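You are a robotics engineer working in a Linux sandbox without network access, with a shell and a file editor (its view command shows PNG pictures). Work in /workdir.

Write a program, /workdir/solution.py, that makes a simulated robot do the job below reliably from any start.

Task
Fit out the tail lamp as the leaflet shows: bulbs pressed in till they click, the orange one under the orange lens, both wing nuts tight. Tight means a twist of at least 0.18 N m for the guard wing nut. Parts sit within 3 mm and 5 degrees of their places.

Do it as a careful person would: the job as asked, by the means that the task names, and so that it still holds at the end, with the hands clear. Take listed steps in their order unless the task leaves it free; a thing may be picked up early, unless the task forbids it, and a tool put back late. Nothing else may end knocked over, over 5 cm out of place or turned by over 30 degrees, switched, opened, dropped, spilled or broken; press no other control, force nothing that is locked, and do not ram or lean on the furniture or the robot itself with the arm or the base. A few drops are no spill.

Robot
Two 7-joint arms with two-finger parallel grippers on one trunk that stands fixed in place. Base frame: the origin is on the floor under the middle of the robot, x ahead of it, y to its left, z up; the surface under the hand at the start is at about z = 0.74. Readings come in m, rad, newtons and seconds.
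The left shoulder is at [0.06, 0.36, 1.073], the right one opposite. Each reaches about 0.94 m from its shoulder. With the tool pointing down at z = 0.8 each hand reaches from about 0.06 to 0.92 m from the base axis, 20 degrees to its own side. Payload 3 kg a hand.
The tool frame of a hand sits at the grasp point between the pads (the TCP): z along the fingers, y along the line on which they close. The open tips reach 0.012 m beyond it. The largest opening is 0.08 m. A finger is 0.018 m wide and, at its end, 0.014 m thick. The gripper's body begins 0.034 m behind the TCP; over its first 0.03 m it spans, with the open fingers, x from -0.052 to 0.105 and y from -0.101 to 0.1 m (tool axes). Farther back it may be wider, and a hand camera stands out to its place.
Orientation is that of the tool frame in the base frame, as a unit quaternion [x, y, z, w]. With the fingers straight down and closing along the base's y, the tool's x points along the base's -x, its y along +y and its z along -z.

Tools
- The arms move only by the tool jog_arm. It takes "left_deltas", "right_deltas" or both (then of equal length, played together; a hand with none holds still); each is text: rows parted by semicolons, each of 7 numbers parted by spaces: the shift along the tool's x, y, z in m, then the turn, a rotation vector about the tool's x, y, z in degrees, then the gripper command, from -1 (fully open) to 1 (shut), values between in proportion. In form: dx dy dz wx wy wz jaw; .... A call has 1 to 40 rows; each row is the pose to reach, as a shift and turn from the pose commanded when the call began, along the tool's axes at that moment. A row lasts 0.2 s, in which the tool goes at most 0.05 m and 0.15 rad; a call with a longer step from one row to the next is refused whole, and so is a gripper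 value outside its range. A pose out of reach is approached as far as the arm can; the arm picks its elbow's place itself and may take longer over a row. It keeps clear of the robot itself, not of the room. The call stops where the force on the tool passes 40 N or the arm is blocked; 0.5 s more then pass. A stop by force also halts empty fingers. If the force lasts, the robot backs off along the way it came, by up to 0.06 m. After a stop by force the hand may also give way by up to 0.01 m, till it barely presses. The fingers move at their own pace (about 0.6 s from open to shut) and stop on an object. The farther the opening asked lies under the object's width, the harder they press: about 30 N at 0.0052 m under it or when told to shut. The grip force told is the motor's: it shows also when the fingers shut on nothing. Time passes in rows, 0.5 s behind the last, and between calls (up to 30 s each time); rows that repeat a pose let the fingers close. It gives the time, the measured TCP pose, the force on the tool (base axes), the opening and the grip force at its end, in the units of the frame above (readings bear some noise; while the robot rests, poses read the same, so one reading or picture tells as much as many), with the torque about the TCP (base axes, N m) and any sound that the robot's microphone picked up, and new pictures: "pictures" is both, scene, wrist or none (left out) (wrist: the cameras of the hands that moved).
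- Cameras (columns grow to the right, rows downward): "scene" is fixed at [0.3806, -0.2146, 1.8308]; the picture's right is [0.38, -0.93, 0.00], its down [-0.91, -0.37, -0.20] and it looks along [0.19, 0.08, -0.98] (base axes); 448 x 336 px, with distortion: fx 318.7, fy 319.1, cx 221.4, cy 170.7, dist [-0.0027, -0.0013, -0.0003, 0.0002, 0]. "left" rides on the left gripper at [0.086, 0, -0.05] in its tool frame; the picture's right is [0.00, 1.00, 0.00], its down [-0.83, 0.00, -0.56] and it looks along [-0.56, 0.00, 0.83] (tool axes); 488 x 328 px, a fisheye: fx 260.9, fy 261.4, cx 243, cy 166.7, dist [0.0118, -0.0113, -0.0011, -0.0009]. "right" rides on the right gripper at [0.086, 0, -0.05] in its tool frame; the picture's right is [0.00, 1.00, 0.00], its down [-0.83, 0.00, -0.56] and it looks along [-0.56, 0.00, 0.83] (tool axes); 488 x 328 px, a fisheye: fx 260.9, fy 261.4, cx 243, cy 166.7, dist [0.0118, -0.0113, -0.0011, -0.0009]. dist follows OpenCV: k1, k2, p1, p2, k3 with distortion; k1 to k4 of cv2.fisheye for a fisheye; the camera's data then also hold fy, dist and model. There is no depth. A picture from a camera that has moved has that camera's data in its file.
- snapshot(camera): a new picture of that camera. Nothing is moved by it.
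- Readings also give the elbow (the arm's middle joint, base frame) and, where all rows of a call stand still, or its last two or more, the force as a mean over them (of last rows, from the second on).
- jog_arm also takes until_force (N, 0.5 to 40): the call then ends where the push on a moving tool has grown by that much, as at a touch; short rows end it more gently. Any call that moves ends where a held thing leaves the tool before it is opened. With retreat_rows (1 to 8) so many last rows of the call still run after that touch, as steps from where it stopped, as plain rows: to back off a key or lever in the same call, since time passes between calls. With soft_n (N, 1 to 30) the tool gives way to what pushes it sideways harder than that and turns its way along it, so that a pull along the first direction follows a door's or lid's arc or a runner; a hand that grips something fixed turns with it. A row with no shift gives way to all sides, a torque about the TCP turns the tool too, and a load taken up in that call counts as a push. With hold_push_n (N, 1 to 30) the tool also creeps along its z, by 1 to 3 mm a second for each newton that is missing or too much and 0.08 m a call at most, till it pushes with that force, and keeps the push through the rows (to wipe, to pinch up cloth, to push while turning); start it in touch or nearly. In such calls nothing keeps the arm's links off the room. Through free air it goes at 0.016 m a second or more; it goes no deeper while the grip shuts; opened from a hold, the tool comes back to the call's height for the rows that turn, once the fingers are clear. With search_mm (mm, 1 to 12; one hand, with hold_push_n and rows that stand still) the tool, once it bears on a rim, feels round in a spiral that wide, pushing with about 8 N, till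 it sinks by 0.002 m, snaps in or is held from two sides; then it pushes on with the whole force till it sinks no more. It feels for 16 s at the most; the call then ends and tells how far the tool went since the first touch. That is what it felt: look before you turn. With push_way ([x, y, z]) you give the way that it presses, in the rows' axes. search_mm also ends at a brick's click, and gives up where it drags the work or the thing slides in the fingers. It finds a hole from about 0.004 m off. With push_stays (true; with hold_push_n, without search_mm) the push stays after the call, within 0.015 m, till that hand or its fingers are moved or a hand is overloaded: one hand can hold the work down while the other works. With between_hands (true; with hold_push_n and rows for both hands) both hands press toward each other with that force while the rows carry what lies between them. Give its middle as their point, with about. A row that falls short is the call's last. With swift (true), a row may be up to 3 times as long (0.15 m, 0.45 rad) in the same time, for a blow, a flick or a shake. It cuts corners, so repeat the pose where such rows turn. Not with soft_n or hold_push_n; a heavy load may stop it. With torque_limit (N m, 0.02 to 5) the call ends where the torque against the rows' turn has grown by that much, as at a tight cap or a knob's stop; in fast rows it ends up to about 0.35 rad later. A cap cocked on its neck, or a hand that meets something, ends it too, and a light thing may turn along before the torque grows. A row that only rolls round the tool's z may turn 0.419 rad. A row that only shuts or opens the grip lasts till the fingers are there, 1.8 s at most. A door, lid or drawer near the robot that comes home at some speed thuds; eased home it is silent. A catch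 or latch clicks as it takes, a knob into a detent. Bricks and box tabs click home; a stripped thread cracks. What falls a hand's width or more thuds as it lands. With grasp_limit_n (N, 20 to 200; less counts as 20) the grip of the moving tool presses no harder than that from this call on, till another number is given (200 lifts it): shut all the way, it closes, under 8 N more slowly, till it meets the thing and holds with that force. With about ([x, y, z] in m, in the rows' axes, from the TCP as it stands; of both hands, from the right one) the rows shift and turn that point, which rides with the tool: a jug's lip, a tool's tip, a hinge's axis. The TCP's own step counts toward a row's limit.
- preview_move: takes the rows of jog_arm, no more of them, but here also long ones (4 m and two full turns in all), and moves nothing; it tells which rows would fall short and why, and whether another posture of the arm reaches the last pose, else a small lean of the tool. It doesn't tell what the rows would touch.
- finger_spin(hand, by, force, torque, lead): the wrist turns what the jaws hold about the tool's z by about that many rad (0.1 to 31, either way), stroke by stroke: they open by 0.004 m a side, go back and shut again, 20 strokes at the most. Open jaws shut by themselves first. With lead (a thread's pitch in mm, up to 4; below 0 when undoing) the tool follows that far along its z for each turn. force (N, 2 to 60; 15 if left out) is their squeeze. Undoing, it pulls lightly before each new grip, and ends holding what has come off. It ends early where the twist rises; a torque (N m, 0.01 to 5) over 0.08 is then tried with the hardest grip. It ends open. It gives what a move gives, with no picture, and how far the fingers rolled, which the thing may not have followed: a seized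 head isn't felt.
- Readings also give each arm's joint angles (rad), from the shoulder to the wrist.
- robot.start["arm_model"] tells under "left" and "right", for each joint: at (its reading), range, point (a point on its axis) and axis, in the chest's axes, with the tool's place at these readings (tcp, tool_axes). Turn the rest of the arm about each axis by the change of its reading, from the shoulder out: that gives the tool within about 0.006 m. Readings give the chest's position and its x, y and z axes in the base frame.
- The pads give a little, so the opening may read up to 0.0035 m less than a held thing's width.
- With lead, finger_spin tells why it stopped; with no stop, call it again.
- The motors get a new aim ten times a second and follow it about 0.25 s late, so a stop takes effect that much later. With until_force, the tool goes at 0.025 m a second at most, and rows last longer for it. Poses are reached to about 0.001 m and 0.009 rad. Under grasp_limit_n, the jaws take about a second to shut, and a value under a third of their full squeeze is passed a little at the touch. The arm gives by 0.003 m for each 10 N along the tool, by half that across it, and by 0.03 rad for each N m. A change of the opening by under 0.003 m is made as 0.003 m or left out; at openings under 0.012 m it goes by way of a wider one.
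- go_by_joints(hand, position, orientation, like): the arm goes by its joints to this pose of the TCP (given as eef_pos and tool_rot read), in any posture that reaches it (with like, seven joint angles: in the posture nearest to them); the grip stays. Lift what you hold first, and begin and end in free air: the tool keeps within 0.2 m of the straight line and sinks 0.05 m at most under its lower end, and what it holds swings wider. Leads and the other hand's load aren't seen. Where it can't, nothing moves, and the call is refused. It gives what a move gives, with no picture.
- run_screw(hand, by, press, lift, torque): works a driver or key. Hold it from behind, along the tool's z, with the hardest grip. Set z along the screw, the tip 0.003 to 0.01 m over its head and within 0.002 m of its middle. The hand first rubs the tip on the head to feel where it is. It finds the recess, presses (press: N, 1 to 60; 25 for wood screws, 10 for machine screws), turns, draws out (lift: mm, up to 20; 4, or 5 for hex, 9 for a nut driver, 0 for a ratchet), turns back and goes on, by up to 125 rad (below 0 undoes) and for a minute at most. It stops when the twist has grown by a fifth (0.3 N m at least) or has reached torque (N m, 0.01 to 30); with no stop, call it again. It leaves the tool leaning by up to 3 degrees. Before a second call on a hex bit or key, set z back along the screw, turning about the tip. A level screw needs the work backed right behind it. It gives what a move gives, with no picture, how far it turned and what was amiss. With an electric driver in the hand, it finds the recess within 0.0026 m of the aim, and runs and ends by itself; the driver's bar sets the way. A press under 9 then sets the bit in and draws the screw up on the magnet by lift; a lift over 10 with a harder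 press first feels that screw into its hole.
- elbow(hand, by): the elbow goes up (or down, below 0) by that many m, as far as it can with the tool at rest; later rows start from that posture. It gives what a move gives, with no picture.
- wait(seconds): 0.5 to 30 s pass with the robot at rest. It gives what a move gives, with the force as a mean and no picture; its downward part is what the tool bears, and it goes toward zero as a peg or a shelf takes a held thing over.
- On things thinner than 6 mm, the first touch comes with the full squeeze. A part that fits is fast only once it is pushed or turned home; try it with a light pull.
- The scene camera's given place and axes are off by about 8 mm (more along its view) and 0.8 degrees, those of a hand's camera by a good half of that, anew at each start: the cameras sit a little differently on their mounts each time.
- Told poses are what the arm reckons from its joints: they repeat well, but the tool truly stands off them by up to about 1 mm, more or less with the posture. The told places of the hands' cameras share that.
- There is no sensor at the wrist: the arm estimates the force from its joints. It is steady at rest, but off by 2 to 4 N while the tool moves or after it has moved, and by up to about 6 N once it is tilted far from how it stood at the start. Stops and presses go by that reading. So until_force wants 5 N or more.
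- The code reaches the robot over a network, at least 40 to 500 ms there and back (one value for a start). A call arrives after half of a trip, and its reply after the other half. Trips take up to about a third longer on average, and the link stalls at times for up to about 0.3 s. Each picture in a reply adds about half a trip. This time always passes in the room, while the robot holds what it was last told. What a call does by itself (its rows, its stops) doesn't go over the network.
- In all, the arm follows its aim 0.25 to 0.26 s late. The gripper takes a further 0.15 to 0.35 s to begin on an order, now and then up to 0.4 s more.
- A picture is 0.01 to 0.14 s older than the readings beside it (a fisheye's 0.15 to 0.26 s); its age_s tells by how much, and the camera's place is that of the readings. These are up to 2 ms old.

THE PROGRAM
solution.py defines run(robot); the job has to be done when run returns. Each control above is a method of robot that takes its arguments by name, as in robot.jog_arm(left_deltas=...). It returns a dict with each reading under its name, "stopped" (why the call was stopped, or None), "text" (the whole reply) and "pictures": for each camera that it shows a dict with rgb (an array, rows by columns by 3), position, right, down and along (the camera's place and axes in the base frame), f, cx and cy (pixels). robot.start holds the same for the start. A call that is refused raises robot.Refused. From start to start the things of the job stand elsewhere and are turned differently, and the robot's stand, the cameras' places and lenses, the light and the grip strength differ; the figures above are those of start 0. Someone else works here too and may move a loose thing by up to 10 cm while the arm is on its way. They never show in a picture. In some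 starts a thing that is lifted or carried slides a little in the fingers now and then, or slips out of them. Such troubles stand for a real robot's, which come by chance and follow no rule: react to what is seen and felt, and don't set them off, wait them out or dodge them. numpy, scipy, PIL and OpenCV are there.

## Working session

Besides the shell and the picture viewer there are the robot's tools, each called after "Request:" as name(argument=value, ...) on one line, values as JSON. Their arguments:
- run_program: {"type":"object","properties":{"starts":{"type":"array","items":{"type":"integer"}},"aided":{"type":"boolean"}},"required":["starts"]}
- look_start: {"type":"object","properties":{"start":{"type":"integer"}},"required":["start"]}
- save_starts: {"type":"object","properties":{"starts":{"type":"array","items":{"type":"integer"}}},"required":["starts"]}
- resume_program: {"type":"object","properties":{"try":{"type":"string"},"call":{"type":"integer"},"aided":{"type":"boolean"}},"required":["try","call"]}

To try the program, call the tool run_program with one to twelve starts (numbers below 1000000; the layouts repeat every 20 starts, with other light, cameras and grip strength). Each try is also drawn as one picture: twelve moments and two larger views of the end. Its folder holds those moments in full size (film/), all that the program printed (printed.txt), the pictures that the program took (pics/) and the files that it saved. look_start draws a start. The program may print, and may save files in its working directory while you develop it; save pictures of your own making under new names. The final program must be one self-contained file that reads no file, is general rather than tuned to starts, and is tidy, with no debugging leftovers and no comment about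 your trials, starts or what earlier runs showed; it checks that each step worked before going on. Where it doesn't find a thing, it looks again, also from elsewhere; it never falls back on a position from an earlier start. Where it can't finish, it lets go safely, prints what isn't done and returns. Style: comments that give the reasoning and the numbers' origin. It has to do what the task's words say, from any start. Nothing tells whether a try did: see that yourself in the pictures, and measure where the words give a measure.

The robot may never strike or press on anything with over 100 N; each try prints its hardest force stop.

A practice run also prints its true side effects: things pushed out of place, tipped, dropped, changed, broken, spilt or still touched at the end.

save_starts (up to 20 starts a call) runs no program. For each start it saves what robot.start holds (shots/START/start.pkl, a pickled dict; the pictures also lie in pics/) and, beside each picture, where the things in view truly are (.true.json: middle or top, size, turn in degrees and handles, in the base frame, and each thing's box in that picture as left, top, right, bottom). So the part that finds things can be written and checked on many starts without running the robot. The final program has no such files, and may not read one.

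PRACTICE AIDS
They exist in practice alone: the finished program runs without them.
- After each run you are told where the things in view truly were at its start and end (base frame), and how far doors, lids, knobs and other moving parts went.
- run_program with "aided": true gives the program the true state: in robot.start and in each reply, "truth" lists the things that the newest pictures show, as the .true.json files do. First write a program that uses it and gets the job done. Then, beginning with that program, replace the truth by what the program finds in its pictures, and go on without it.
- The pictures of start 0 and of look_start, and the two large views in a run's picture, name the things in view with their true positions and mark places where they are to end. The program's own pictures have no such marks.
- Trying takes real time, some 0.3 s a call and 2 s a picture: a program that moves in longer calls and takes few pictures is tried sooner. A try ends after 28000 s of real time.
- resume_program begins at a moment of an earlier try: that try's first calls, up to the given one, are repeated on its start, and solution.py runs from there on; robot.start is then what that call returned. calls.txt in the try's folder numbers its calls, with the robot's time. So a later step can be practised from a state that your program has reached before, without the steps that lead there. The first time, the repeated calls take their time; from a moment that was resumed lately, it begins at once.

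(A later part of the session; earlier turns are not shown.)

```bash
cd /workdir && cat src/h_steps.py src/z_run.py; cat dev/all.py dev/build.sh dev/rec.py dev/brief.py
```

```text
# ------------------------------------------------------------------------------------------------
# The steps of the leaflet
# ------------------------------------------------------------------------------------------------

# A lying bulb can't be taken by its dome, so it is handed over, with the hands meeting in a V.
GIVING = frame(np.array([0, 1, -1]), np.array([0, -1, -1]))
TAKING = frame(np.array([0, -1, -1]), np.array([0, 1, -1]))
DOME_GRIP = 0.0165  # from the bulb's middle to the TCP of the hand that plugs it in
BLADE_TIP = DOME_GRIP + 0.023
# Where the blade is tried, in mm along the tool's x and y. The slot takes it from 0.9 mm off.
BLADE_TRIES = ((0, 0), (1.3, 0), (-1.3, 0), (0, 1.3), (0, -1.3), (2.6, 0), (-2.6, 0))

# Nor can a lying nut be taken from its wings' side. Its V is wider, since the grippers stand crosswise.
GIVING_NUT = frame(-X, turn(X, -60) @ -Z)

NUT_GRIP = 0.0145  # from the nut's middle up to the TCP, so that the fingertips clear its body
NUT_OPENING = 0.013  # leaves the wings 25 degrees of play either way
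PRIED = 0.0085  # an opening wider than the wings (3 mm) and the stud between them (6 mm) account for
THREAD_PITCH, THREAD_LENGTH = 0.001, 0.006

MOST_TROUBLES = 8  # with one kind of part, before the job is given up


def by_dome(bulb):
    return Grasp(bulb.at(DOME_GRIP * Z), TAKING, 0.036, 0.019)


def by_tips(nut):
    """Across the wings, round the other hand's finger, and 30 degrees off the nut's axis to clear that hand."""
    away = nut.axes[:, 1] * np.sign(nut.axes[:, 1] @ GIVING_NUT[:, 2])
    axes = frame(away, -nut.axes[:, 2]) @ turn(Y, -30)
    return Grasp(nut.at(0.003 * Z) - 0.006 * axes[:, 2], axes, 0.042, 0.031)


def find_blade(view, tcp, axes):
    """A held bulb's blade, seen end-on as a light bar before the darker collar.

    Gives the blade's middle in the tool frame, and for each turn from 0 to 179 degrees how sharp
    the bar's long edges come out when the picture is summed that way.
    """
    light = np.log(view.rgb.mean(2) + 4)

    def sampled(points):
        return view.sample(light, tcp + points @ axes.T)

    # The collar's end, 10 mm in radius and 10.5 mm behind the tip, is darker than the gripper.
    middles = grid((BLADE_TIP - 0.0105) * Z, 0.008, 0.005, 0.2 * MM).reshape(-1, 1, 3)
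    spokes = np.array([way(b) for b in range(0, 360, 6)])
    rim = sampled(middles + 0.0105 * spokes) - sampled(middles + 0.0095 * spokes)
    middle = middles[np.clip(rim, 0, 0.7).mean(1).argmax(), 0] + 0.0105 * Z
    strip = grid(np.zeros(3), 0.006, 0.0035, 0.2 * MM)
    profiles = np.array([sampled(middle + strip @ turn(Z, angle).T).mean(0) for angle in range(180)])
    return middle, (np.diff(profiles) ** 2).sum(1)


class Fitter(Worker):
    slack_nut = None  # a nut that is on its stud but not tight yet

    def fit_bulb(self):
        self.fetch(BULBS, [self.left])
        self.hand_over(GIVING, by_dome)
        for _ in range(3):
            self.measure_blade()
            if self.plug_in():
                return
        raise Trouble("the bulb would not go into its socket")

    def meeting_place(self, height):
        """Over the lane, and no higher than the hands need."""
        return np.array([self.bench.lamp.at(LANE_X + 0.02, 0, 0)[0], 0.0, TABLE_Z + height])

    def hand_over(self, giving, grasp_of):
        """The left hand offers its part with these axes, and the right takes it by the grasp that suits it there."""
        left, right = self.hands
        offer = self.meeting_place(0.11), giving
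        self.travel(left, offer)
        left.home_in(offer)
        self.check_hold(left)
        part = left.held.placed(left.tcp, left.axes)
        grasp = grasp_of(part)
        right.opening = grasp.opening
        self.travel(right, grasp.backed_off(0.13), alone=False)
        right.move(grasp.backed_off(0.035))
        right.home_in(grasp.backed_off(0.035))
        if right.feel(grasp.pose) > 3 * MM:
            raise Trouble(f"the hands met before the {part.kind.name} could be handed over")
        right.shut(40)
        if abs(right.width - grasp.width) > grasp.slack:
            raise Trouble(f"the right hand's grip on the {part.kind.name} reads {right.width / MM:.1f} mm")
        right.held = part.within(*grasp.pose)
        left.open(left.width + 0.012)
        back = left.tcp - 0.03 * giving[:, 2]
        left.move((back, giving), (back + 0.03 * grasp.axes[:, 2], giving), stride=0.015)

    def measure_blade(self):
        """Finds how the blade stands in the right hand.

        The two pictures are half a turn of that hand apart, so that the errors of the other arm
        and its camera cancel.
        """
        left, right = self.hands
        tcp = self.meeting_place(0.16) - 0.02 * TAKING[:, 2]  # with room for the left camera under the bulb
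        end_on = sighting(tcp + BLADE_TIP * TAKING[:, 2], 0.085, turn(X, -56) @ GIVING)
        aside = end_on[0] + [0, 0.08, 0.02], end_on[1]
        left.opening = 0.08
        if level_distance(right.tcp, tcp) > 0.03:
            self.travel(right, (tcp, TAKING))
            self.travel(left, aside, alone=False)
        right.move((tcp, TAKING))
        left.move(end_on)
        found = [find_blade(left.look(), right.tcp, right.axes)]
        for start, by in ((0, 180), (180, -180), (0, 180)):
            right.roll(tcp, TAKING @ turn(Z, start), by)
            right.stand()
            found = [found[-1], find_blade(left.look(), right.tcp, right.axes)]
            turns = [sharpness.argmax() for _, sharpness in found]
            if abs(wrap(turns[0] - turns[1], 180)) < 4:
                break
        else:
            turns = None
        left.move(aside)
        if not turns:
            raise Trouble("the bulb's blade can't be made out")
        tip = (found[0][0] + found[1][0]) / 2 * [1, 0, 1]  # the pads centre it along y
        right.held = Part(right.held.kind, tip - 0.023 * Z, turn(Z, turns[1]) @ turn(X, 180))

    def plug_in(self):
        """Tells whether the bulb is in; if its blade missed the slot, it is still held.

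        The blade slides 6 mm into the slot, and needs up to 30 N for the last 3 mm. A first touch beside
        the slot gauges the socket's top. Between tries the bulb is lifted, since rubbing would tip it.
        """
        hand = self.right
        seat, placing = self.bench.seat(hand.held.kind), self.placing(hand, hand.held, hand.width)
        if not placing:
            raise Trouble("the hand has no room at the socket")
        tcp, axes = placing.pose
        proud = self.lower(hand, (tcp + 0.0045 * seat.axes[:, 1], axes), beyond=4 * MM)
        if proud > 0.009:
            raise Trouble(f"the bulb met something {proud / MM:.0f} mm over its socket")
        for x, y in BLADE_TRIES:
            aim = at_height(tcp + axes @ [x, y, 0] * MM, tcp[2] + proud)
            hand.move((at_height(hand.tcp, aim[2] + 3 * MM), axes), (aim + 3 * MM * Z, axes))
            hand.home_in((aim + 3 * MM * Z, axes))
            if hand.feel((aim - 0.007 * Z, axes), slowly=0.009) < 2.5 * MM:
                break
        else:
            hand.shift(0.04 * Z)
            return False
        hand.heard = ""
        hand.press()
        self.bench.fitted.append(seat)
        self.let_go(hand, 0.007)
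        if "snap" not in hand.heard:
            self.press_home(hand, seat)
        return True

    def press_home(self, hand, seat):
        """Presses on the dome with the shut fingers, as hard as the robot may."""
        on_top = seat.at((0.023 + FINGERTIP) * Z), tool(hand.easy_yaw(seat.centre))
        hand.shut(25)
        self.lower(hand, on_top, beyond=0.0)
        hand.press()
        proud = hand.tcp[2] - on_top[0][2]
        hand.shift(0.04 * Z)
        if "snap" not in hand.heard and abs(proud) > 1.5 * MM:
            self.bench.fitted.remove(seat)
            raise Trouble(f"the {seat.kind.name} did not click home")

    def check_hold(self, hand):
        """Looks at the held part, which may have slid between the pads or turned about their axis.

        One picture tells that to about 2 mm across the line of sight and to 7 degrees, so less is
        taken for no change.
        """
        part, view = hand.held.placed(hand.tcp, hand.axes), self.look(hand)
        seen = refine(part, [view], (0.008, 0.0003, 0.008, 0.5, 15, 0.5), hand.axes)
        slid = across(seen.centre - part.centre, part.centre - view.place) > 2.5 * MM
        if (slid or angle_between(seen.axes[:, 2], part.axes[:, 2]) > 8) and seen.match > GOOD_MATCH:
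            hand.held = seen.within(hand.tcp, hand.axes)
        return seen

    def set_in(self, kinds):
        """Fits a bowl, a lens or the guard, none of which needs force."""
        hand = self.fetch(kinds, self.hands)
        seat = self.bench.seat(hand.held.kind)
        for look in (True, False):
            placing = self.placing(hand, hand.held, hand.width)
            if not placing:
                raise Trouble(f"the hand has no room to set the {seat.kind.name} in")
            if look:
                self.travel(hand, (placing.tcp + 0.04 * Z, placing.axes))
                self.check_hold(hand)
        start = 0.025 if seat.kind is GUARD else 0.015  # the guard meets the studs 17 mm over its seat
        proud = self.lower(hand, placing.pose, 0.0 if seat.kind is BOWL else 2 * MM, start)
        for _ in range(3):
            if proud > 2.5 * MM:
                hand.stand(3, hold_push_n=6, search_mm=3)
                proud = hand.tcp[2] - placing.tcp[2]
        if proud > 2.5 * MM:
            raise Trouble(f"the {seat.kind.name} stays {proud / MM:.0f} mm over its seat")
        self.let_go(hand)
        views = [self.look(hand)]
        if not (bowl_shows(seat, views) if seat.kind is BOWL else seat.filled(views) > 0):
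            raise Trouble(f"the {seat.kind.name} is not seen in its seat")
        self.bench.fitted.append(seat)

    def stand_nut_up(self, next_hand):
        """The nut is set down 10 degrees off upright, which keeps the camera off the table."""
        self.fetch((NUT,), [self.left], lambda nut: not standing(nut))
        self.hand_over(GIVING_NUT, by_tips)
        self.lay_down(self.right, next_hand, DOWN @ turn(Y, -20))

    def set_nut_on(self):
        """Sets a nut on its stud, with the fingers to either side of the lamp's axis and so clear of the lens."""
        seat = self.bench.seat(NUT)
        hand = self.nearer_hand(seat)
        if not any(part.kind is NUT and standing(part) for part in self.bench.loose):
            self.stand_nut_up(hand)
        self.fetch((NUT,), [hand], standing)
        axes = tool(self.bench.lamp.yaw - 90 * hand.side)
        tcp = seat.at(0.0145 * Z) - axes @ hand.held.centre  # with the nut's base on the stud's tip
        self.lower(hand, (tcp, axes), beyond=0.013, start=0.01)
        for _ in range(3):
            if tcp[2] - hand.tcp[2] < 0.005:
                hand.stand(3, hold_push_n=6, search_mm=2.5)
        if tcp[2] - hand.tcp[2] < 0.005:  # it slides 8.5 mm down the stud before its thread meets
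            raise Trouble("the wing nut did not go onto its stud")
        self.slack_nut = Part(NUT, seat.at(THREAD_LENGTH * Z), hand.axes @ hand.held.axes)
        self.bench.fitted.append(self.slack_nut)
        self.let_go(hand, 0.006)

    def find_slack_nut(self, hand):
        """Looks where the nut sits on its stud and how its wings stand. Its height shows to 1.5 mm."""
        nut, views = self.slack_nut, self.close_views(hand, self.slack_nut)
        guesses = [Part(NUT, at_height(nut.centre, SEATS[NUT][1] + rise), turn(Z, yaw))
                   for rise, yaw in product((0.001, 0.005), range(0, 180, 30))]
        seen = max((refine(guess, views, (0.003, 0.003, 0.004, 2, 2, 30)) for guess in guesses), key=lambda p: p.match)
        if seen.filled(views) < -0.7:
            self.bench.fitted.remove(nut)
            self.slack_nut = None
        if seen.match < GOOD_MATCH:
            raise Trouble("the wing nut was not seen on its stud")
        nut.centre, nut.axes = at_height(seen.centre, nut.centre[2]), seen.axes
        return seen

    def turn_nut_down(self, hand, nut):
        """Turns the nut by its wings, half a turn to a stroke, till it resists. The first strokes press, to start the thread.

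        The wrist's torque reading is too rough to tell that, but the grip can: the wings pry the
        fingers apart with a lever of at least their width, 18 mm, which at 20 N takes 0.36 N m.
        Some 30 degrees later the whole lamp would turn, so near the guard the strokes go in such steps.
        """
        seat_z, wings, last = SEATS[NUT][1], bearing(nut.axes[:, 0]), hand.easy_yaw(nut.centre) - 100
        hand.opening = NUT_OPENING
        self.travel(hand, (nut.centre + (NUT_GRIP + 0.012) * Z, tool(last + 90)))
        for stroke in range(20):
            point, yaw = nut.centre + NUT_GRIP * Z, last + 45 + (wings - last - 45) % 180
            hand.roll(point + 0.012 * Z, hand.axes, hand.lean_and_yaw(point, hand.axes)[1] - yaw)
            if hand.feel((point, tool(yaw)), force=10) > 3 * MM:
                raise Trouble("the fingers did not get down beside the nut's wings")
            hand.shut(20)
            if not 1.5 * MM < hand.width < PRIED:
                raise Trouble(f"the grip on the nut's wings reads {hand.width / MM:.1f} mm")
            steps = int(np.ceil((yaw - last) / 27)) if nut.centre[2] - seat_z < 1.8 * MM else 1
            options = dict(swing=15, hold_push_n=5) if stroke < 2 and steps == 1 else dict(torque_limit=0.9)
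            for _ in range(steps):
                hand.roll(hand.tcp, hand.axes, (yaw - last) / steps, **options)
                if hand.width > PRIED:
                    return self.let_go(hand)
            wings = hand.lean_and_yaw(point, hand.axes)[1]
            nut.centre[2] = max(nut.centre[2] - (yaw - wings) / 360 * THREAD_PITCH, seat_z)
            hand.open(NUT_OPENING)
        raise Trouble("the wing nut does not get tight")

    def fit_nut(self):
        if not self.slack_nut:
            self.set_nut_on()
        hand = self.nearer_hand(self.slack_nut)
        self.find_slack_nut(hand)
        self.turn_nut_down(hand, self.slack_nut)
        if self.find_slack_nut(hand).centre[2] > SEATS[NUT][1] + 2.5 * MM:
            raise Trouble("the wing nut binds before it is down")
        self.slack_nut = None

    def free_hands(self):
        """Lays down what is held; the empty hand goes first, since it may be in the other's way."""
        for hand in sorted(self.hands, key=lambda h: h.held is not None):
            if hand.held:
                hand.shift(0.03 * Z)
                end_on = hand.held.kind in BULBS and abs(hand.held.axes[2, 2]) > 0.7
                self.lay_down(hand, hand, tool(180, 45) if end_on else DOWN if hand.held.kind in BULBS else None)
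            elif hand.tcp[2] < 0.99:
                self.let_go(hand)

    def stand_down(self):
        """Leaves both hands empty and clear of the work, as far as they still can move."""
        for _ in range(3):
            with suppress(Trouble):
                if any(hand.held for hand in self.hands):
                    self.free_hands()
                for hand in sorted(self.hands, key=lambda h: h.tcp[2]):
                    self.park(hand)
                return

    def unfitted(self, kind):
        fitted = self.bench.fitted if self.bench else []
        return kind.count - sum(part.kind is kind and part is not self.slack_nut for part in fitted)

    def persist(self, step, done):
        """Repeats a step till all is done. After a trouble it frees the hands and looks at the bench anew."""
        troubles, troubled = 0, False
        while not done():
            try:
                if troubled:
                    self.free_hands()
                    if self.calibrated:
                        self.survey()
                troubled = False
                step()
            except Trouble as trouble:
                print(f"Trouble: {trouble}.")
                troubles, troubled, self.rounds = troubles + 1, True, self.rounds + 1
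                if troubles == MOST_TROUBLES:
                    raise


def run(robot):
    fitter = Fitter(robot)
    stages = {BULBS: fitter.fit_bulb, (BOWL,): lambda: fitter.set_in((BOWL,)), LENSES: lambda: fitter.set_in(LENSES),
              (GUARD,): lambda: fitter.set_in((GUARD,)), (NUT,): fitter.fit_nut}
    try:
        fitter.persist(fitter.find_lamp, lambda: fitter.calibrated)
        for kinds, step in stages.items():
            fitter.persist(step, lambda: not any(map(fitter.unfitted, kinds)))
        print("The lamp is fitted out.")
    except Trouble as trouble:
        undone = [f"{fitter.unfitted(kind)} x {kind.name}" for kinds in stages for kind in kinds if fitter.unfitted(kind)]
        print(f"Stopped, since {trouble}. Not fitted: {', '.join(undone)}.")
    fitter.stand_down()
MOST_TROUBLES=4
@guarded
def run(robot):
    f=Fitter(robot)
    stages = {BULBS: f.fit_bulb, (BOWL,): lambda: f.set_in((BOWL,)), LENSES: lambda: f.set_in(LENSES), (GUARD,): lambda: f.set_in((GUARD,)), (NUT,): f.fit_nut}
    f.persist(f.find_lamp, lambda: f.calibrated)
    for kinds, step in stages.items():
        try: f.persist(step, lambda: not any(map(f.unfitted, kinds)))
        except Trouble: print('GAVE UP',kinds[0].name); f.free_hands(); f.survey()
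    f.stand_down(); print('END',calls())
#!/bin/sh
# usage: dev/build.sh [extra dev files]; builds solution.py
cd /workdir
if [ $# -eq 0 ]; then cat src/*.py > solution.py; else cat src/*.py dev/rec.py "$@" > solution.py; fi
python3 -c "compile(open('solution.py').read(),'s','exec')" && wc -l solution.py
# ---- dev recorder
import pickle as _pk, time as _tm
np.set_printoptions(precision=4, suppress=True, linewidth=200)
REC=dict(n=0,truth=[],t0=_tm.time(),w=None,tag='',quiet=False)
_NAMES={'clear bulb':'clear bulb','orange bulb':'orange bulb','bowl':'reflector bowl','wing nut':'guard wing nut','guard':'lamp guard'}
_print=print; _LOG=open('log.txt','w'); _JL=open('joints.txt','w')
def say(*a): _print('[%5.0f %4.0f]'%(REC['w'].readings['time'],_tm.time()-REC['t0']),*a,flush=True,file=_LOG)
def print(*a): say(*a); _print(*[str(x)[:130] for x in a],flush=True)
def true_of(part):
    ts=[t for t in REC['truth'] if t['name']==_NAMES.get(part.kind.name,part.kind.name)]
    return min(ts,key=lambda t:np.linalg.norm(part.centre-t['centre'])) if ts else None
def cmp(part):
    t=true_of(part)
    return '%s at %s tilt %.0f m%.2f'%(part.kind.name,part.centre,part.tilt,part.match)+(' roll %.0f'%np.degrees(np.arcsin(part.axes[2,0])) if part.kind is NUT else '')+(' | err %s true tilt %s yaw %s'%(np.round((part.centre-t['centre'])*1000,1),t['tilt'],t['yaw']) if t else '')
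class _Robot:
    def __init__(s,r): s.r=r; s.Refused=r.Refused; s.start=r.start; s.calls=0
    def __getattr__(s,k):
        f=getattr(s.r,k)
        def g(**kw):
            try: out=f(**kw)
            except s.Refused as e: say('   REFUSED',k,str(e)[:60],'after call',s.calls,'like' in kw and (np.degrees(REC['w'].readings[kw['hand']+'_joint angles']).round(),np.degrees(kw['like']).round())); raise
            s.calls+=1
            if k=='snapshot':
                REC['truth']=out.get('truth') or []; w=REC['w']; h=w.left if kw['camera']=='left' else w.right
                import inspect as _in
                tag='/'.join(fr.function for fr in _in.stack()[2:6])
                _pk.dump(dict(pic=out['pictures'][kw['camera']],truth=REC['truth'],tag=tag,state=state(w),hand=h.name),open('look_%04d.pkl'%s.calls,'wb'))
            elif k in ('jog_arm','go_by_joints'):
                w=REC['w']
                if k=='go_by_joints': kw[kw['hand']+'_deltas']=';'*98
                for h in ('left','right'):
                    if h+'_deltas' in kw: _print(s.calls,'%.0f'%out['time'],h[0],len(kw[h+'_deltas'].split(';')),np.array(out[h+'_eef_pos']).round(3),'j',np.degrees(out[h+'_joint angles']).round(),'el',np.array(out[h+'_elbow']).round(2),[l[:200] for l in out['text'].split('\n') if l.split(':')[0] not in out and 'joints allow' not in l and l.strip()],file=_JL,flush=True)
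                if w.bench:
                    g=out['right_elbow'][1]-w.bench.lamp.middle[1]
                    if g<REC.get('elbow',-0.42)-0.005: REC['elbow']=g; say('   elbow y rel %.3f'%g,'call',s.calls)
                if out.get('heard'): say('   heard',out['heard'],'call',s.calls)
                st=out['stopped'] or ''
                if st and not any(x in st for x in ('changed by as much','sank and bears')): say('   stopped:',st[:150],'call',s.calls)
            return out
        return g
def _p(p): return None if p is None else (KINDS.index(p.kind),p.centre,p.axes)
def state(w):
    b=w.bench
    return dict(hands={h.name:dict(tcp=h.tcp,axes=h.axes,width=h.width,opening=h.opening,mount=h.mount,dark_grey=h.dark_grey,bias=h.bias,held=_p(h.held)) for h in w.hands},
        lamp=b and (b.lamp.middle,b.lamp.yaw),loose=b and [_p(p) for p in b.loose],fitted=b and [_p(p) for p in b.fitted],rounds=w.rounds,slack=w.slack_nut is not None)
def restore(w,st):
    P=lambda p: p and Part(KINDS[p[0]],p[1],p[2])
    for h in w.hands:
        for k in ('opening','mount','dark_grey','bias'): setattr(h,k,st['hands'][h.name][k])
        h.held=P(st['hands'][h.name]['held'])
    w.bench=Bench(Lamp(*st['lamp'])); w.bench.loose=[P(p) for p in st['loose']]; w.bench.fitted=[P(p) for p in st['fitted']]; w.rounds=st['rounds']; w.calibrated=True; w.left.midline=w.right.midline=w.bench.lamp.middle[1]; w.slack_nut=w.bench.fitted[-1] if st.get('slack') else None
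_init=Worker.__init__
def _i(s,robot):
    REC['w']=s; REC['t0']=_tm.time(); REC['robot']=_Robot(robot); _init(s,REC['robot'])
Worker.__init__=_i
def wrap_log(cls,name,before=None,after=None):
    f=getattr(cls,name)
    def g(s,*a,**k):
        if before: before(s,*a,**k)
        out=f(s,*a,**k)
        if after: after(s,out,*a,**k)
        return out
    setattr(cls,name,g)
wrap_log(Worker,'find_lamp',after=lambda s,o:say('lamp',s.bench.lamp.middle,round(s.bench.lamp.yaw,2),'bias',s.left.bias*1000))
wrap_log(Worker,'survey',after=lambda s,o:say('survey missing',[(k.name,s.bench.missing(k)) for k in KINDS if s.bench.missing(k)],'call',REC['robot'].calls))
wrap_log(Worker,'inspect',after=lambda s,o,h,p:say('  inspect',h.name,[cmp(q) for q in o if q.kind is p.kind] or 'LOST '+cmp(p)))
wrap_log(Worker,'pick',before=lambda s,h,p,g:say('  pick',h.name,p.kind.name,'call',REC['robot'].calls,'tcp',g.tcp,'lean %.0f open %.0f w %.0f cost %.1f feel %.0f'%(angle_between(g.axes[:,2],-Z),g.opening*1e3,g.width*1e3,g.cost,g.feel*1e3)))
wrap_log(Hand,'shut',after=lambda s,o,f:say('    shut',s.name,s.width,s.read('finger_force'),'z %.4f'%s.tcp[2],'F',s.read('contact_force')))
wrap_log(Worker,'lower',after=lambda s,o,h,p,*a,**k:say('    lowered',h.name,'over %.1f'%(o*1000),'xy err',np.round((h.tcp-p[0])[:2]*1000,1),'at',p[0]))

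def calls(): return REC['robot'].calls
def _save(s,name): _pk.dump(state(s),open('state_%04d.pkl'%calls(),'wb')); say('==',name,'call',calls())
for _n in ('fit_bulb','set_in','set_nut_on','turn_nut_down'): wrap_log(Fitter,_n,before=lambda s,*a,_n=_n:_save(s,_n+' '+(a[0][0].name if _n=='set_in' else '')))
wrap_log(Fitter,'free_hands',before=lambda s:say('RECOVER call',calls()))
wrap_log(Worker,'lay_down',before=lambda s,h,n,l=None:say('  lay_down',h.name,h.held.kind.name,'lean',l is not None and round(angle_between(l[:,2],-Z)),'call',calls()))
wrap_log(Fitter,'find_slack_nut',before=lambda s,h:REC.update(sn=s.slack_nut.centre.copy()),after=lambda s,o,h:say('    nut seen',np.round((o.centre-REC['sn'])*1000,1),'yaw',round(bearing(o.axes[:,0])),cmp(o)))
wrap_log(Hand,'press',after=lambda s,o:say('    pressed',s.tcp,'F',s.read('contact_force')))
wrap_log(Fitter,'hand_over',before=lambda s,*a:say('  hand_over call',calls()))
_fb=find_blade
def find_blade(v,t,a):
    p,c=_fb(v,t,a); b=c.argmax(); say('    blade',b,np.round(p[:2]*1000,1),'%.2f/%.3f'%(c[b],np.roll(c,-b)[25:-25].max())); return p,c
def _hold(s,h): REC['prior']=h.held
wrap_log(Fitter,'check_hold',before=_hold,after=lambda s,o,h:say('    hold moved',np.round((o.within(h.tcp,h.axes).centre-REC['prior'].centre)*1000,1),'%.1f deg'%angle_between(o.within(h.tcp,h.axes).axes[:,2],REC['prior'].axes[:,2]),cmp(o)))
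wrap_log(Hand,'stand',after=lambda s,o,*a,**k:k.get('hold_push_n') and say('    push',k,'tcp',s.tcp,'F',s.read('contact_force'),'w',s.width))
def _roll(s,o,p,a,d,*x,**k):
    if 'torque_limit' in k or 'hold_push_n' in k: say('      roll %.0f z %.4f ff %s w %s Tz %s'%(d,s.tcp[2],s.read('finger_force'),s.width,s.read('wrist_torque')[2]),s.read('contact_force'))
wrap_log(Hand,'roll',after=_roll)

def guarded(f):
    def g(robot):
        try: f(robot)
        except Exception as e:
            import traceback; say(traceback.format_exc()); _print('CRASH',repr(e)[:150],[fr.name for fr in traceback.extract_tb(e.__traceback__) if fr.name!='g'])
    return g
wrap_log(Bench,'follow_lamp',before=lambda s,v:REC.update(l=s.lamp),after=lambda s,o,v:s.lamp is not REC['l'] and say('LAMP MOVED',(s.lamp.middle-REC['l'].middle)[:2]*1000,s.lamp.yaw-REC['l'].yaw))
wrap_log(Hand,'feel',after=lambda s,o,p,*a,**k:k.get('slowly')==0.009 and say('    peck short %.1f'%(o*1000),np.round((s.tcp-p[0])[:2]*1000,1),'F',s.read('contact_force')))
import sys,re,numpy as np
for run in sys.argv[1:]:
    L=open(f'runs/{run}/log.txt').read().split('\n'); out=[]; cur=''
    bl=[]; strokes=0
    for i,l in enumerate(L):
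        t=l[1:6].strip(); s=l[13:].strip()
        if s.startswith('=='):
            cur=s.split()[1]+' '+' '.join(s.split()[2:-2]); 
            if 'turn_nut' in s: strokes=0
        if s.startswith('blade'): bl.append(s.split()[1]+s[s.index('['):s.index(']')+1].replace('  ',' '))
        if s.startswith('lowered') and 'lay_down' not in L[i-1] and 'lay_down' not in L[i-2]:
            o=float(s.split()[3]); k=cur.strip()
            if k=='fit_bulb': out.append('\n  bulb %s over %.1f'%(' '.join(bl),o)); bl=[]
            else: out.append('%s%s %.1f'%('\n  ' if 'nut' in k else '',k.replace('set_in ','').replace('orange ','')[:9],o))
        if s.startswith('push'):
            p=np.array(re.findall(r'-?\d+\.?\d*',s[s.index('tcp'):s.index('F')]),float); j=i
            while 'lowered' not in L[j]: j-=1
            q=np.array(re.findall(r'-?\d+\.?\d*',L[j][L[j].index(' at '):]),float); out.append('search%s'%np.round((p-q)*1000).astype(int))
        if s.startswith('peck'): out.append('peck'+s.split()[2])
        if s.startswith('heard'): out.append(s.split()[1])
        if s.startswith('pressed'): out.append('pressed z%s'%s.split(']')[0].split()[-1])
        if s.startswith('hold moved'):
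            p=np.array(re.findall(r'-?\d+\.?\d*',s[:s.index('deg')]),float)
            if np.linalg.norm(p[:3])>2.6 or p[3]>5: out.append('hold%s%s'%(p,s[s.index('err')+3:s.index('true')].replace('  ',' ') if 'err' in s else ''))
        if s.startswith('confirm'):
            p=np.array(re.findall(r'-?\d+\.?\d*',s[:s.index(']')]),float); m=float(re.search(r' m(\d\.\d+)',s).group(1))
            if 'bowl' in s and (np.abs(p).max()>2 or m<0.36): out.append('confirm%s m%.2f'%(p,m))
        if s.startswith('nut seen'): out.append(s[:s.index(']')+1].replace('  ',' ')+' '+(s[s.index('err'):s.index('true')].replace('  ',' ') if 'err' in s else ''))
        if s.startswith('roll'):
            strokes+=float(s.split()[1])/180
            if not any(x in L[i+1] for x in ('roll ','shut')): out.append('turned %.1f w %s Tz %s'%(strokes,s.split()[7],s.split()[9]))
        if s.startswith(('Trouble','REFUSED','LAMP','stopped','GAVE','Stopped','The lamp','END')) or 'LOST' in s or (s.startswith('survey') and '[]' not in s): out.append('\n  !%s %s'%(t,s[:110]))
    print(run,' '.join(out), l[:12] if l else L[-2][:12])
```

```bash
cd /workdir && dev/build.sh dev/all.py
```

```text
1859 solution.py
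```

Request:
run_program(starts=[29,36,25,30,34,35], aided=true)

```text
start 29: the program ran to its end; ended at 1576 s after 884 calls; force stops 0; side effects: none; picture: runs/031_start29/film.png
truly, at the start (base frame, m): lamp guard middle [0.82, -0.08, 0.771], turned -90.0 degrees; reflector bowl middle [0.595, -0.33, 0.763], turned -90.0 degrees; orange lens middle [0.715, -0.13, 0.767], turned -90.0 degrees; reflector bowl middle [0.51, -0.357, 0.751], turned 34.0 degrees; red lens middle [0.715, 0.07, 0.767], turned -90.0 degrees; reflector bowl middle [0.733, -0.325, 0.763], turned -62.0 degrees; red lens middle [0.715, -0.23, 0.767], turned -90.0 degrees; reflector bowl middle [0.659, -0.44, 0.763], turned 49.0 degrees; white lens middle [0.715, -0.03, 0.767], turned -90.0 degrees; orange bulb middle [0.631, 0.296, 0.762], turned -156.0 degrees; clear bulb middle [0.498, 0.159, 0.75], turned -143.0 degrees; clear bulb middle [0.621, 0.219, 0.762], turned 166.0 degrees; clear bulb middle [0.493, 0.208, 0.75], turned 169.0 degrees; guard wing nut middle [0.776, 0.328, 0.75], turned -68.0 degrees; guard wing nut middle [0.713, 0.272, 0.759], turned 134.0 degrees; tail lamp housing middle [0.599, -0.075, 0.782], turned -90.0 degrees
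truly, at the end (base frame, m): lamp guard middle [0.603, -0.081, 0.814], turned -90.0 degrees; orange lens middle [0.604, 0.044, 0.801], turned -113.0 degrees; red lens middle [0.603, -0.123, 0.801], turned -100.0 degrees; red lens middle [0.603, -0.038, 0.801], turned -89.0 degrees; white lens middle [0.602, -0.207, 0.801], turned -103.0 degrees; guard wing nut middle [0.602, -0.257, 0.807], turned 90.0 degrees; guard wing nut middle [0.604, 0.095, 0.807], turned 37.0 degrees
END 883

start 36: the program ran to its end; ended at 1512 s after 931 calls; force stops 0; side effects: none; picture: runs/031_start36/film.png
truly, at the start (base frame, m): lamp guard middle [0.77, -0.03, 0.771], turned -90.0 degrees; reflector bowl middle [0.519, -0.28, 0.763], turned -165.0 degrees; orange lens middle [0.665, -0.08, 0.767], turned -90.0 degrees; reflector bowl middle [0.478, -0.421, 0.758], turned 165.0 degrees; red lens middle [0.665, 0.12, 0.767], turned -90.0 degrees; reflector bowl middle [0.635, -0.28, 0.763], turned -90.0 degrees; red lens middle [0.665, -0.18, 0.767], turned -90.0 degrees; reflector bowl middle [0.67, -0.37, 0.763], turned -157.0 degrees; white lens middle [0.665, 0.02, 0.767], turned -90.0 degrees; orange bulb middle [0.458, 0.165, 0.75], turned 54.0 degrees; clear bulb middle [0.535, 0.329, 0.762], turned -94.0 degrees; clear bulb middle [0.574, 0.234, 0.762], turned -26.0 degrees; clear bulb middle [0.478, 0.241, 0.75], turned 120.0 degrees; guard wing nut middle [0.618, 0.379, 0.749], turned -72.0 degrees; guard wing nut middle [0.785, 0.256, 0.759], turned 49.0 degrees; tail lamp housing middle [0.549, -0.024, 0.782], turned -90.0 degrees
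truly, at the end (base frame, m): lamp guard middle [0.552, -0.029, 0.814], turned -90.0 degrees; orange lens middle [0.552, 0.096, 0.801], turned -107.0 degrees; red lens middle [0.553, -0.071, 0.801], turned -95.0 degrees; red lens middle [0.552, 0.013, 0.801], turned -95.0 degrees; white lens middle [0.552, -0.155, 0.801], turned -97.0 degrees; guard wing nut middle [0.552, -0.205, 0.807], turned 111.0 degrees; guard wing nut middle [0.552, 0.147, 0.807], turned 64.0 degrees
END 928

start 25: the program ran to its end; ended at 1389 s after 860 calls; force stops 0; side effects: none; picture: runs/031_start25/film.png
truly, at the start (base frame, m): lamp guard middle [0.87, -0.03, 0.771], turned -90.0 degrees; reflector bowl middle [0.665, -0.279, 0.763], turned -7.0 degrees; orange lens middle [0.765, -0.08, 0.767], turned -90.0 degrees; reflector bowl middle [0.604, -0.364, 0.763], turned 26.0 degrees; red lens middle [0.758, 0.171, 0.767], turned -65.0 degrees; reflector bowl middle [0.817, -0.298, 0.763], turned 102.0 degrees; red lens middle [0.765, -0.18, 0.767], turned -90.0 degrees; reflector bowl middle [0.734, -0.411, 0.763], turned -139.0 degrees; white lens middle [0.765, 0.02, 0.767], turned -90.0 degrees; orange bulb middle [0.573, 0.225, 0.75], turned -79.0 degrees; clear bulb middle [0.639, 0.335, 0.762], turned -82.0 degrees; clear bulb middle [0.617, 0.266, 0.762], turned -151.0 degrees; clear bulb middle [0.714, 0.45, 0.75], turned 77.0 degrees; guard wing nut middle [0.841, 0.202, 0.759], turned -58.0 degrees; guard wing nut middle [0.895, 0.194, 0.759], turned -84.0 degrees; tail lamp housing middle [0.649, -0.024, 0.782], turned -90.0 degrees
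truly, at the end (base frame, m): lamp guard middle [0.654, -0.03, 0.814], turned -90.0 degrees; orange lens middle [0.655, 0.095, 0.801], turned -122.0 degrees; red lens middle [0.654, -0.073, 0.801], turned -68.0 degrees; red lens middle [0.654, 0.011, 0.801], turned -77.0 degrees; white lens middle [0.653, -0.156, 0.801], turned -91.0 degrees; guard wing nut middle [0.655, 0.146, 0.807], turned 41.0 degrees; guard wing nut middle [0.652, -0.206, 0.807], turned 89.0 degrees
END 859

start 30: the program ran to its end; ended at 1113 s after 707 calls; force stops 0; side effects: none; picture: runs/031_start30/film.png
truly, at the start (base frame, m): lamp guard middle [0.82, -0.03, 0.771], turned -90.0 degrees; reflector bowl middle [0.493, -0.286, 0.751], turned 47.0 degrees; orange lens middle [0.715, -0.08, 0.767], turned -90.0 degrees; reflector bowl middle [0.595, -0.404, 0.763], turned 22.0 degrees; red lens middle [0.705, 0.134, 0.767], turned -6.0 degrees; reflector bowl middle [0.829, -0.275, 0.763], turned -19.0 degrees; red lens middle [0.711, -0.168, 0.767], turned 12.0 degrees; reflector bowl middle [0.748, -0.378, 0.763], turned -20.0 degrees; white lens middle [0.725, 0.034, 0.767], turned 163.0 degrees; orange bulb middle [0.653, 0.194, 0.762], turned -76.0 degrees; clear bulb middle [0.635, 0.318, 0.762], turned 161.0 degrees; clear bulb middle [0.535, 0.312, 0.757], turned 152.0 degrees; clear bulb middle [0.529, 0.226, 0.75], turned -76.0 degrees; guard wing nut middle [0.785, 0.208, 0.759], turned -50.0 degrees; guard wing nut middle [0.678, 0.348, 0.759], turned -116.0 degrees; tail lamp housing middle [0.599, -0.024, 0.782], turned -90.0 degrees
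truly, at the end (base frame, m): lamp guard middle [0.602, -0.031, 0.814], turned -90.0 degrees; orange lens middle [0.602, 0.095, 0.801], turned -91.0 degrees; red lens middle [0.602, -0.072, 0.801], turned -21.0 degrees; red lens middle [0.602, 0.012, 0.801], turned 23.0 degrees; white lens middle [0.602, -0.156, 0.801], turned 158.0 degrees; orange bulb middle [0.654, 0.193, 0.762], turned -76.0 degrees; clear bulb middle [0.635, 0.317, 0.762], turned 161.0 degrees; clear bulb middle [0.536, 0.311, 0.757], turned 160.0 degrees; clear bulb middle [0.529, 0.226, 0.75], turned -76.0 degrees; guard wing nut middle [0.602, 0.145, 0.807], turned 66.0 degrees; guard wing nut middle [0.602, -0.207, 0.807], turned 89.0 degrees
Trouble: the fingers met something 9 mm over the clear bulb.
Trouble: the fingers met something 9 mm over the clear bulb.
Trouble: the fingers met something 9 mm over the clear bulb.
Trouble: the fingers met something 9 mm over the clear bulb.
GAVE UP orange bulb
END 706

start 34: the program ran to its end; ended at 1428 s after 866 calls; force stops 2, the hardest at 55 N; side effects: none; picture: runs/031_start34/film.png
truly, at the start (base frame, m): lamp guard middle [0.77, -0.03, 0.771], turned -90.0 degrees; reflector bowl middle [0.479, -0.284, 0.758], turned -14.0 degrees; orange lens middle [0.665, -0.08, 0.767], turned -90.0 degrees; reflector bowl middle [0.468, -0.398, 0.757], turned 2.0 degrees; red lens middle [0.665, 0.12, 0.767], turned -90.0 degrees; reflector bowl middle [0.619, -0.403, 0.763], turned -103.0 degrees; red lens middle [0.665, -0.18, 0.767], turned -90.0 degrees; reflector bowl middle [0.751, -0.28, 0.763], turned -29.0 degrees; white lens middle [0.665, 0.02, 0.767], turned -90.0 degrees; orange bulb middle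 [0.468, -0.02, 0.75], turned -56.0 degrees; clear bulb middle [0.471, 0.362, 0.75], turned -166.0 degrees; clear bulb middle [0.56, 0.288, 0.762], turned -171.0 degrees; clear bulb middle [0.529, 0.339, 0.762], turned 179.0 degrees; guard wing nut middle [0.621, 0.338, 0.759], turned 127.0 degrees; guard wing nut middle [0.641, 0.272, 0.759], turned 19.0 degrees; tail lamp housing middle [0.549, -0.024, 0.782], turned -90.0 degrees
truly, at the end (base frame, m): lamp guard middle [0.552, -0.029, 0.814], turned -90.0 degrees; orange lens middle [0.552, 0.096, 0.801], turned -115.0 degrees; red lens middle [0.552, -0.071, 0.801], turned -100.0 degrees; red lens middle [0.552, 0.013, 0.801], turned -79.0 degrees; white lens middle [0.552, -0.155, 0.801], turned -90.0 degrees; guard wing nut middle [0.552, 0.146, 0.807], turned -123.0 degrees; guard wing nut middle [0.552, -0.206, 0.807], turned 90.0 degrees
END 866

start 35: the program ran to its end; ended at 1674 s after 907 calls; force stops 0; side effects: none; picture: runs/031_start35/film.png
truly, at the start (base frame, m): lamp guard middle [0.77, -0.03, 0.771], turned -90.0 degrees; reflector bowl middle [0.453, -0.33, 0.751], turned -56.0 degrees; orange lens middle [0.665, -0.08, 0.767], turned -90.0 degrees; reflector bowl middle [0.555, -0.406, 0.763], turned 16.0 degrees; red lens middle [0.675, 0.149, 0.767], turned 5.0 degrees; reflector bowl middle [0.777, -0.283, 0.763], turned 129.0 degrees; red lens middle [0.665, -0.18, 0.767], turned -90.0 degrees; reflector bowl middle [0.656, -0.37, 0.763], turned 0.0 degrees; white lens middle [0.665, 0.02, 0.767], turned -90.0 degrees; orange bulb middle [0.462, 0.22, 0.75], turned 66.0 degrees; clear bulb middle [0.485, 0.263, 0.757], turned -162.0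 degrees; clear bulb middle [0.563, 0.203, 0.762], turned -34.0 degrees; clear bulb middle [0.587, 0.244, 0.762], turned -47.0 degrees; guard wing nut middle [0.709, 0.355, 0.759], turned 138.0 degrees; guard wing nut middle [0.702, 0.303, 0.759], turned 55.0 degrees; tail lamp housing middle [0.549, -0.024, 0.782], turned -90.0 degrees
truly, at the end (base frame, m): lamp guard middle [0.553, -0.029, 0.814], turned -90.0 degrees; orange lens middle [0.554, 0.096, 0.801], turned -113.0 degrees; red lens middle [0.554, 0.013, 0.801], turned 7.0 degrees; red lens middle [0.554, -0.071, 0.801], turned -92.0 degrees; white lens middle [0.553, -0.155, 0.801], turned -95.0 degrees; guard wing nut middle [0.553, -0.205, 0.807], turned 91.0 degrees; guard wing nut middle [0.553, 0.147, 0.807], turned 42.0 degrees; folded red t-shirt middle [0.573, 0.743, 0.769], turned -89.0 degrees
Trouble: no wing nut lies as it is needed.
END 906
```

```bash
cd /workdir && python3 dev/brief.py 031_start29 031_start36 031_start25 031_start30 031_start34 031_start35
```

```text
031_start29 hold[ 0.9 -0.1 -6.8 12.2] [-0.  5.  3.9]  
  bulb 168[1. 0.8] 168[-0.  0.2] over -0.3 peck0.6 snap pressed z0.8031 hold[-1.3  0.1 -4.5 20.4] [0. 2.2 4.7]  
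  bulb 169[ 1. -0.4] 169[-0.6 0.4] over 2.3 peck0.5 snap pressed z0.8054 hold[-1.4  0.  -3.4 15.3] [-0.1 1.5 3.8]  
  bulb 11[1.2 0.8] 11[0.2 0.6] over 1.7 peck0.4 snap pressed z0.8048 hold[-11.7   0.2   4.    6.9] [ 0.4 -12.4  4.8]  
  bulb 16[-0. 1.] 15[-1.6 -1. ] over 0.2 peck0.6 snap pressed z0.803 bowl 0.5 bowl 0.3 bowl 0.4 bowl 0.8 lens 0.6 lens 0.8 lens 0.4 lens 0.3 guard -0.2 hold[-5.   0.3  4.2  0.1] [ 5.2 -4. -1.8]  
  !947 REFUSED go_by_joints it found no way there; nothing moved after call 551 (array([  22.,   17.,    8.,  134.,   
  set_nut_o -7.4 nut seen [ 0.3 -1. -1. ] err [ 1. -0.8 -1. ]  nut seen [-0.3 0.2 0.1] err [-0.3 -0.6 0.1]  hold[-11.6   0.5   9.5   0.1] [12. -8. -4.5]  
  set_nut_o -8.0 nut seen [-0.3 0.6 -0.1] err [-0.3 -0.3 -0.1]  nut seen [-0.7 -0.1 0.9] err [ 0. -0.4 1.1]  
  !1576 END 883 [ 1576 3884]
031_start36 hold[-1.2  0.2 -4.6 13.9] [0.4 1.7 3.9]  
  bulb 16[1.2 0.2] 16[-0.8 0.4] over 1.3 peck0.2 snap pressed z0.804 
  !179 REFUSED go_by_joints it found no way there; nothing moved after call 111 (array([ 19.,   3.,  -1., 161.,  -1., hold[-1.8 -0.1 -3.8 16.2] [-0.3 2.1 3.8]  
  bulb 169[2. 0.2] 169[ 0.4 -0.2] over 1.3 peck0.5 snap pressed z0.8039 
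  !286 REFUSED go_by_joints it found no way there; nothing moved after call 184 (array([ 27.,  10.,   1., 155.,  -1., hold[ 2.  -0.2 -8.4 15.6] [0.4 8.4 3.7]  
  bulb 9[ 1. -0.] 8[-0.6 0.4] over 1.8 peck4.7 peck4.8 peck6.7 peck4.7 peck5.2 peck4.5 peck6.7 
  bulb 11[ 0.2 -0. ] 11[-1.8 -0.4] over 1.9 peck0.6 snap pressed z0.8046 
  bulb 116[ 1. -0.] 121[-1. -1.] 121[0.8 0.2] over 1.6 peck0.3 snap pressed z0.8042 bowl 0.5 bowl 0.1 bowl 0.2 hold[ 7.4 -0.5 -3.8  1.2] [ 1.9 -7.1 3.3]  bowl 0.9 lens 0.4 lens 1.8 lens 3.5 search[1 1 0] lens 0.6 guard 15.3 search[ 1  0 -1] hold[-8.7  1.   6.3  0.2] [ 7.7 -3.8 -4.1]  
  !970 REFUSED go_by_joints it found no way there; nothing moved after call 616 (array([  21.,   12.,    9.,  139.,   
  set_nut_o -7.9 nut seen [-0. -0.7 -1. ] err [-0.5 1. -1. ]  nut seen [-1.5 0.3 0.4] err [-0.9 0.4 0.4]  
  set_nut_o -7.8 nut seen [ 0.1 1.4 -0.5] err [ 0.1 0.1 -0.5]  nut seen [-1.5 0.4 1. ] err [-0.4 0.5 1.1]  
  !1512 END 928 [ 1512 4018]
031_start25 hold[ 2.6  0.4 -4.4  3.6] [-0.8 3.2 2.2]  
  bulb 1[ 0.2 -0.2] 0[-1.4 -0.6] over 1.5 peck0.3 snap pressed z0.8047 
  !179 REFUSED go_by_joints it found no way there; nothing moved after call 113 (array([ 11.,  14.,  -1., 143.,   1., 
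  bulb 103[0.6 0.4] 102[-1. -0.8] over 1.9 peck0.4 snap pressed z0.8054 hold[ 5.8  0.3 -6.4  1.5] [-0.  6.4 0.6]  
  bulb 169[-0.  0.2] 169[-1.4 -0.4] over 1.7 peck0.3 snap pressed z0.8051 hold[-10.1   0.2   0.9  10.5] [-0.5 -8.6 6.8]  
  bulb 11[1.2 0.4] 12[-1.  0.2] over 0.2 peck0.5 snap pressed z0.8037 bowl 0.7 bowl 0.8 bowl 0.8 bowl 0.5 lens 4.1 search[-2  1  0] lens 0.4 lens 4.9 search[-2  0  1] lens 0.5 guard 17.4 search[ 0 -2 15] search[-2 -2  0] hold[-11.2   1.1   5.8   0.2] [10.4 -5.2 -3.4]  
  set_nut_o 0.2 search[-2 -2 -8] nut seen [-0.7 -0.8 -0.3] err [ 0.4 -0.4 -0.3]  nut seen [ 1.5 -0.3 -0.8] err [-0.1 -0.7 -0.8]  hold[-12.9   1.1   6.7   0.3] [10.8 -6.6 -4. ]  
  set_nut_o -1.1 search[-1  1 -8] nut seen [-0.7 0.6 -0.7] err [ 0.9 -0.9 -0.7]  nut seen [ 0.7 -0.1 -0.8] err [ 1.5 -1.1 -0.6]  
  !1389 END 859 [ 1389 3815]
031_start30 
  !72 Trouble: the fingers met something 9 mm over the clear bulb. 
  !111 Trouble: the fingers met something 9 mm over the clear bulb. 
  !151 Trouble: the fingers met something 9 mm over the clear bulb. 
  !191 Trouble: the fingers met something 9 mm over the clear bulb. 
  !191 GAVE UP orange bulb bowl 0.6 bowl 0.4 bowl 0.7 bowl 1.0 lens 0.5 lens 0.5 lens 0.4 lens 4.6 search[0 2 1] guard -0.3 hold[-7.8  0.6  5.5  0. ] [ 7.2 -3.3 -3.9]  
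  !599 REFUSED go_by_joints it found no way there; nothing moved after call 410 (array([  19.,   17.,    9.,  132.,   
  set_nut_o -7.8 nut seen [-0. -1.1 -0.7] err [-1.  0.2 -0.7]  nut seen [-0.2 0.5 -1. ] err [-0.1 0.7 -1. ]  hold[-3.   0.1  2.8  0.1] [ 3.4 -1.2 -1.3]  
  set_nut_o -7.9 nut seen [-0.8 0.6 0.3] err [-0.8 -0.1 0.3]  nut seen [-1. -0.  0.2] err [-0.8 0.8 0.4]  
  !1112 END 706 [ 1112 3407]
031_start34 hold[-6.5 -0.4 -1.9 17.2] [ 0.2 -3.7 6.5]  
  bulb 164[-0.8 -1. ] 164[ 0.8 -0.2] over 0.3 peck0.5 snap pressed z0.8035 
  bulb 106[ 0.8 -0.2] 106[1. 1.] over 0.9 peck0.6 snap pressed z0.8039 hold[-5.7 -0.4 -0.3 19.6] [ 0.3 -4.2 5.2]  
  bulb 168[0.4 0.6] 169[1.2 1. ] over 1.1 peck0.9 snap pressed z0.8042 hold[-3.1 -0.  -2.  10.9] [ 0.4 -1.3 2.8]  
  bulb 147[-0.6 0.2] 147[0.6 0.6] over 0.4 peck0.5 snap pressed z0.8034 bowl 0.2 bowl 0.1 bowl 0.5 bowl 0.3 lens 0.2 lens 0.5 lens 0.6 lens 0.3 guard 18.0 search[0 1 0] hold[-3.   0.2  2.7  0.1] [ 4.6 -2.7 -0.8]  
  set_nut_o -7.9 nut seen [-0.5 -0.5 -0.8] err [-0.3 0.3 -0.8]  turned 6.4 w 0.0027 Tz 0.15 
  !1050 stopped: stopped in row 1 (left hand): the force on the tool passed its limit at 55 N (the readings are from a nut seen [-1.2 0.3 -0.2] err [-0.5 -0.4 -0.2]  hold[-10.5   0.6   7.3   0.1] [10.3 -6.6 -3.4]  
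  set_nut_o -7.5 nut seen [ 0.4 1.3 -1. ] err [-0.4 -0.9 -1. ]  turned 9.7 w 0.0024 Tz 0.18 
  !1376 stopped: stopped in row 1 (right hand): the force on the tool passed its limit at 54 N (the readings are from  nut seen [-1.3 0.1 -0.1] err [-0.8 0.2 0. ]  
  !1428 END 866 [ 1428 3518]
031_start35 hold[ 4.7 -0.1 -5.9  2.2] [0.7 6.2 1.4]  
  bulb 177[ 0.2 -1.4] 177[-1.  0.4] over 1.5 peck0.4 snap pressed z0.8047 hold[ 1.6  0.1 -6.3  9.4] [0.8 4.1 4.2]  
  bulb 10[ 0.8 -0.6] 10[-0.4 0.8] over 2.0 peck0.4 snap pressed z0.8048 hold[ 0.2  0.4 -6.1  9.7] [0.8 4. 4.4]  
  bulb 11[-0. -1.] 11[-0.8 -0. ] over 1.1 peck0.8 snap pressed z0.804 hold[-7.5 -0.1  0.9 14.1] [ 0.3 -7.6 5.4]  
  bulb 153[ 1.2 -0.6] 153[-0.2 1. ] over 2.3 peck0.5 snap pressed z0.8056 bowl 0.0 bowl 0.3 hold[ 2.6 -0.2 -1.1  0.3] [-1.2 -2.4 1.4]  bowl 0.3 hold[ 2.9 -0.1 -1.9  0.6] [-2.5 -1.9 1.8]  bowl 0.7 lens 0.2 lens 0.4 lens 0.1 lens 0.5 guard -0.5 
  !963 Trouble: no wing nut lies as it is needed. hold[-7.6  1.   4.5  0.3] [ 8.8 -4.5 -2.6]  
  !1046 REFUSED go_by_joints it found no way there; nothing moved after call 588 (array([  21.,   12.,    9.,  139.,   
  set_nut_o -7.7 nut seen [ 0.1 -0.9 -0.5] err [ 0.8 0.2 -0.5]  nut seen [-0.7 0.8 -0.6] err [ 0.  0. -0.6]  hold[-3.1  0.3  1.4  0.2] [ 3.9 -1.8 -0.3]  
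  set_nut_o 0.1 search[ 0  2 -8] nut seen [ 0.5 2. -0. ] err [ 0.7 0.1 -0. ]  nut seen [-0.1 0.2 0.4] err [0.6 0.3 0.5]  
  !1674 END 906 [ 1674 4022]
```

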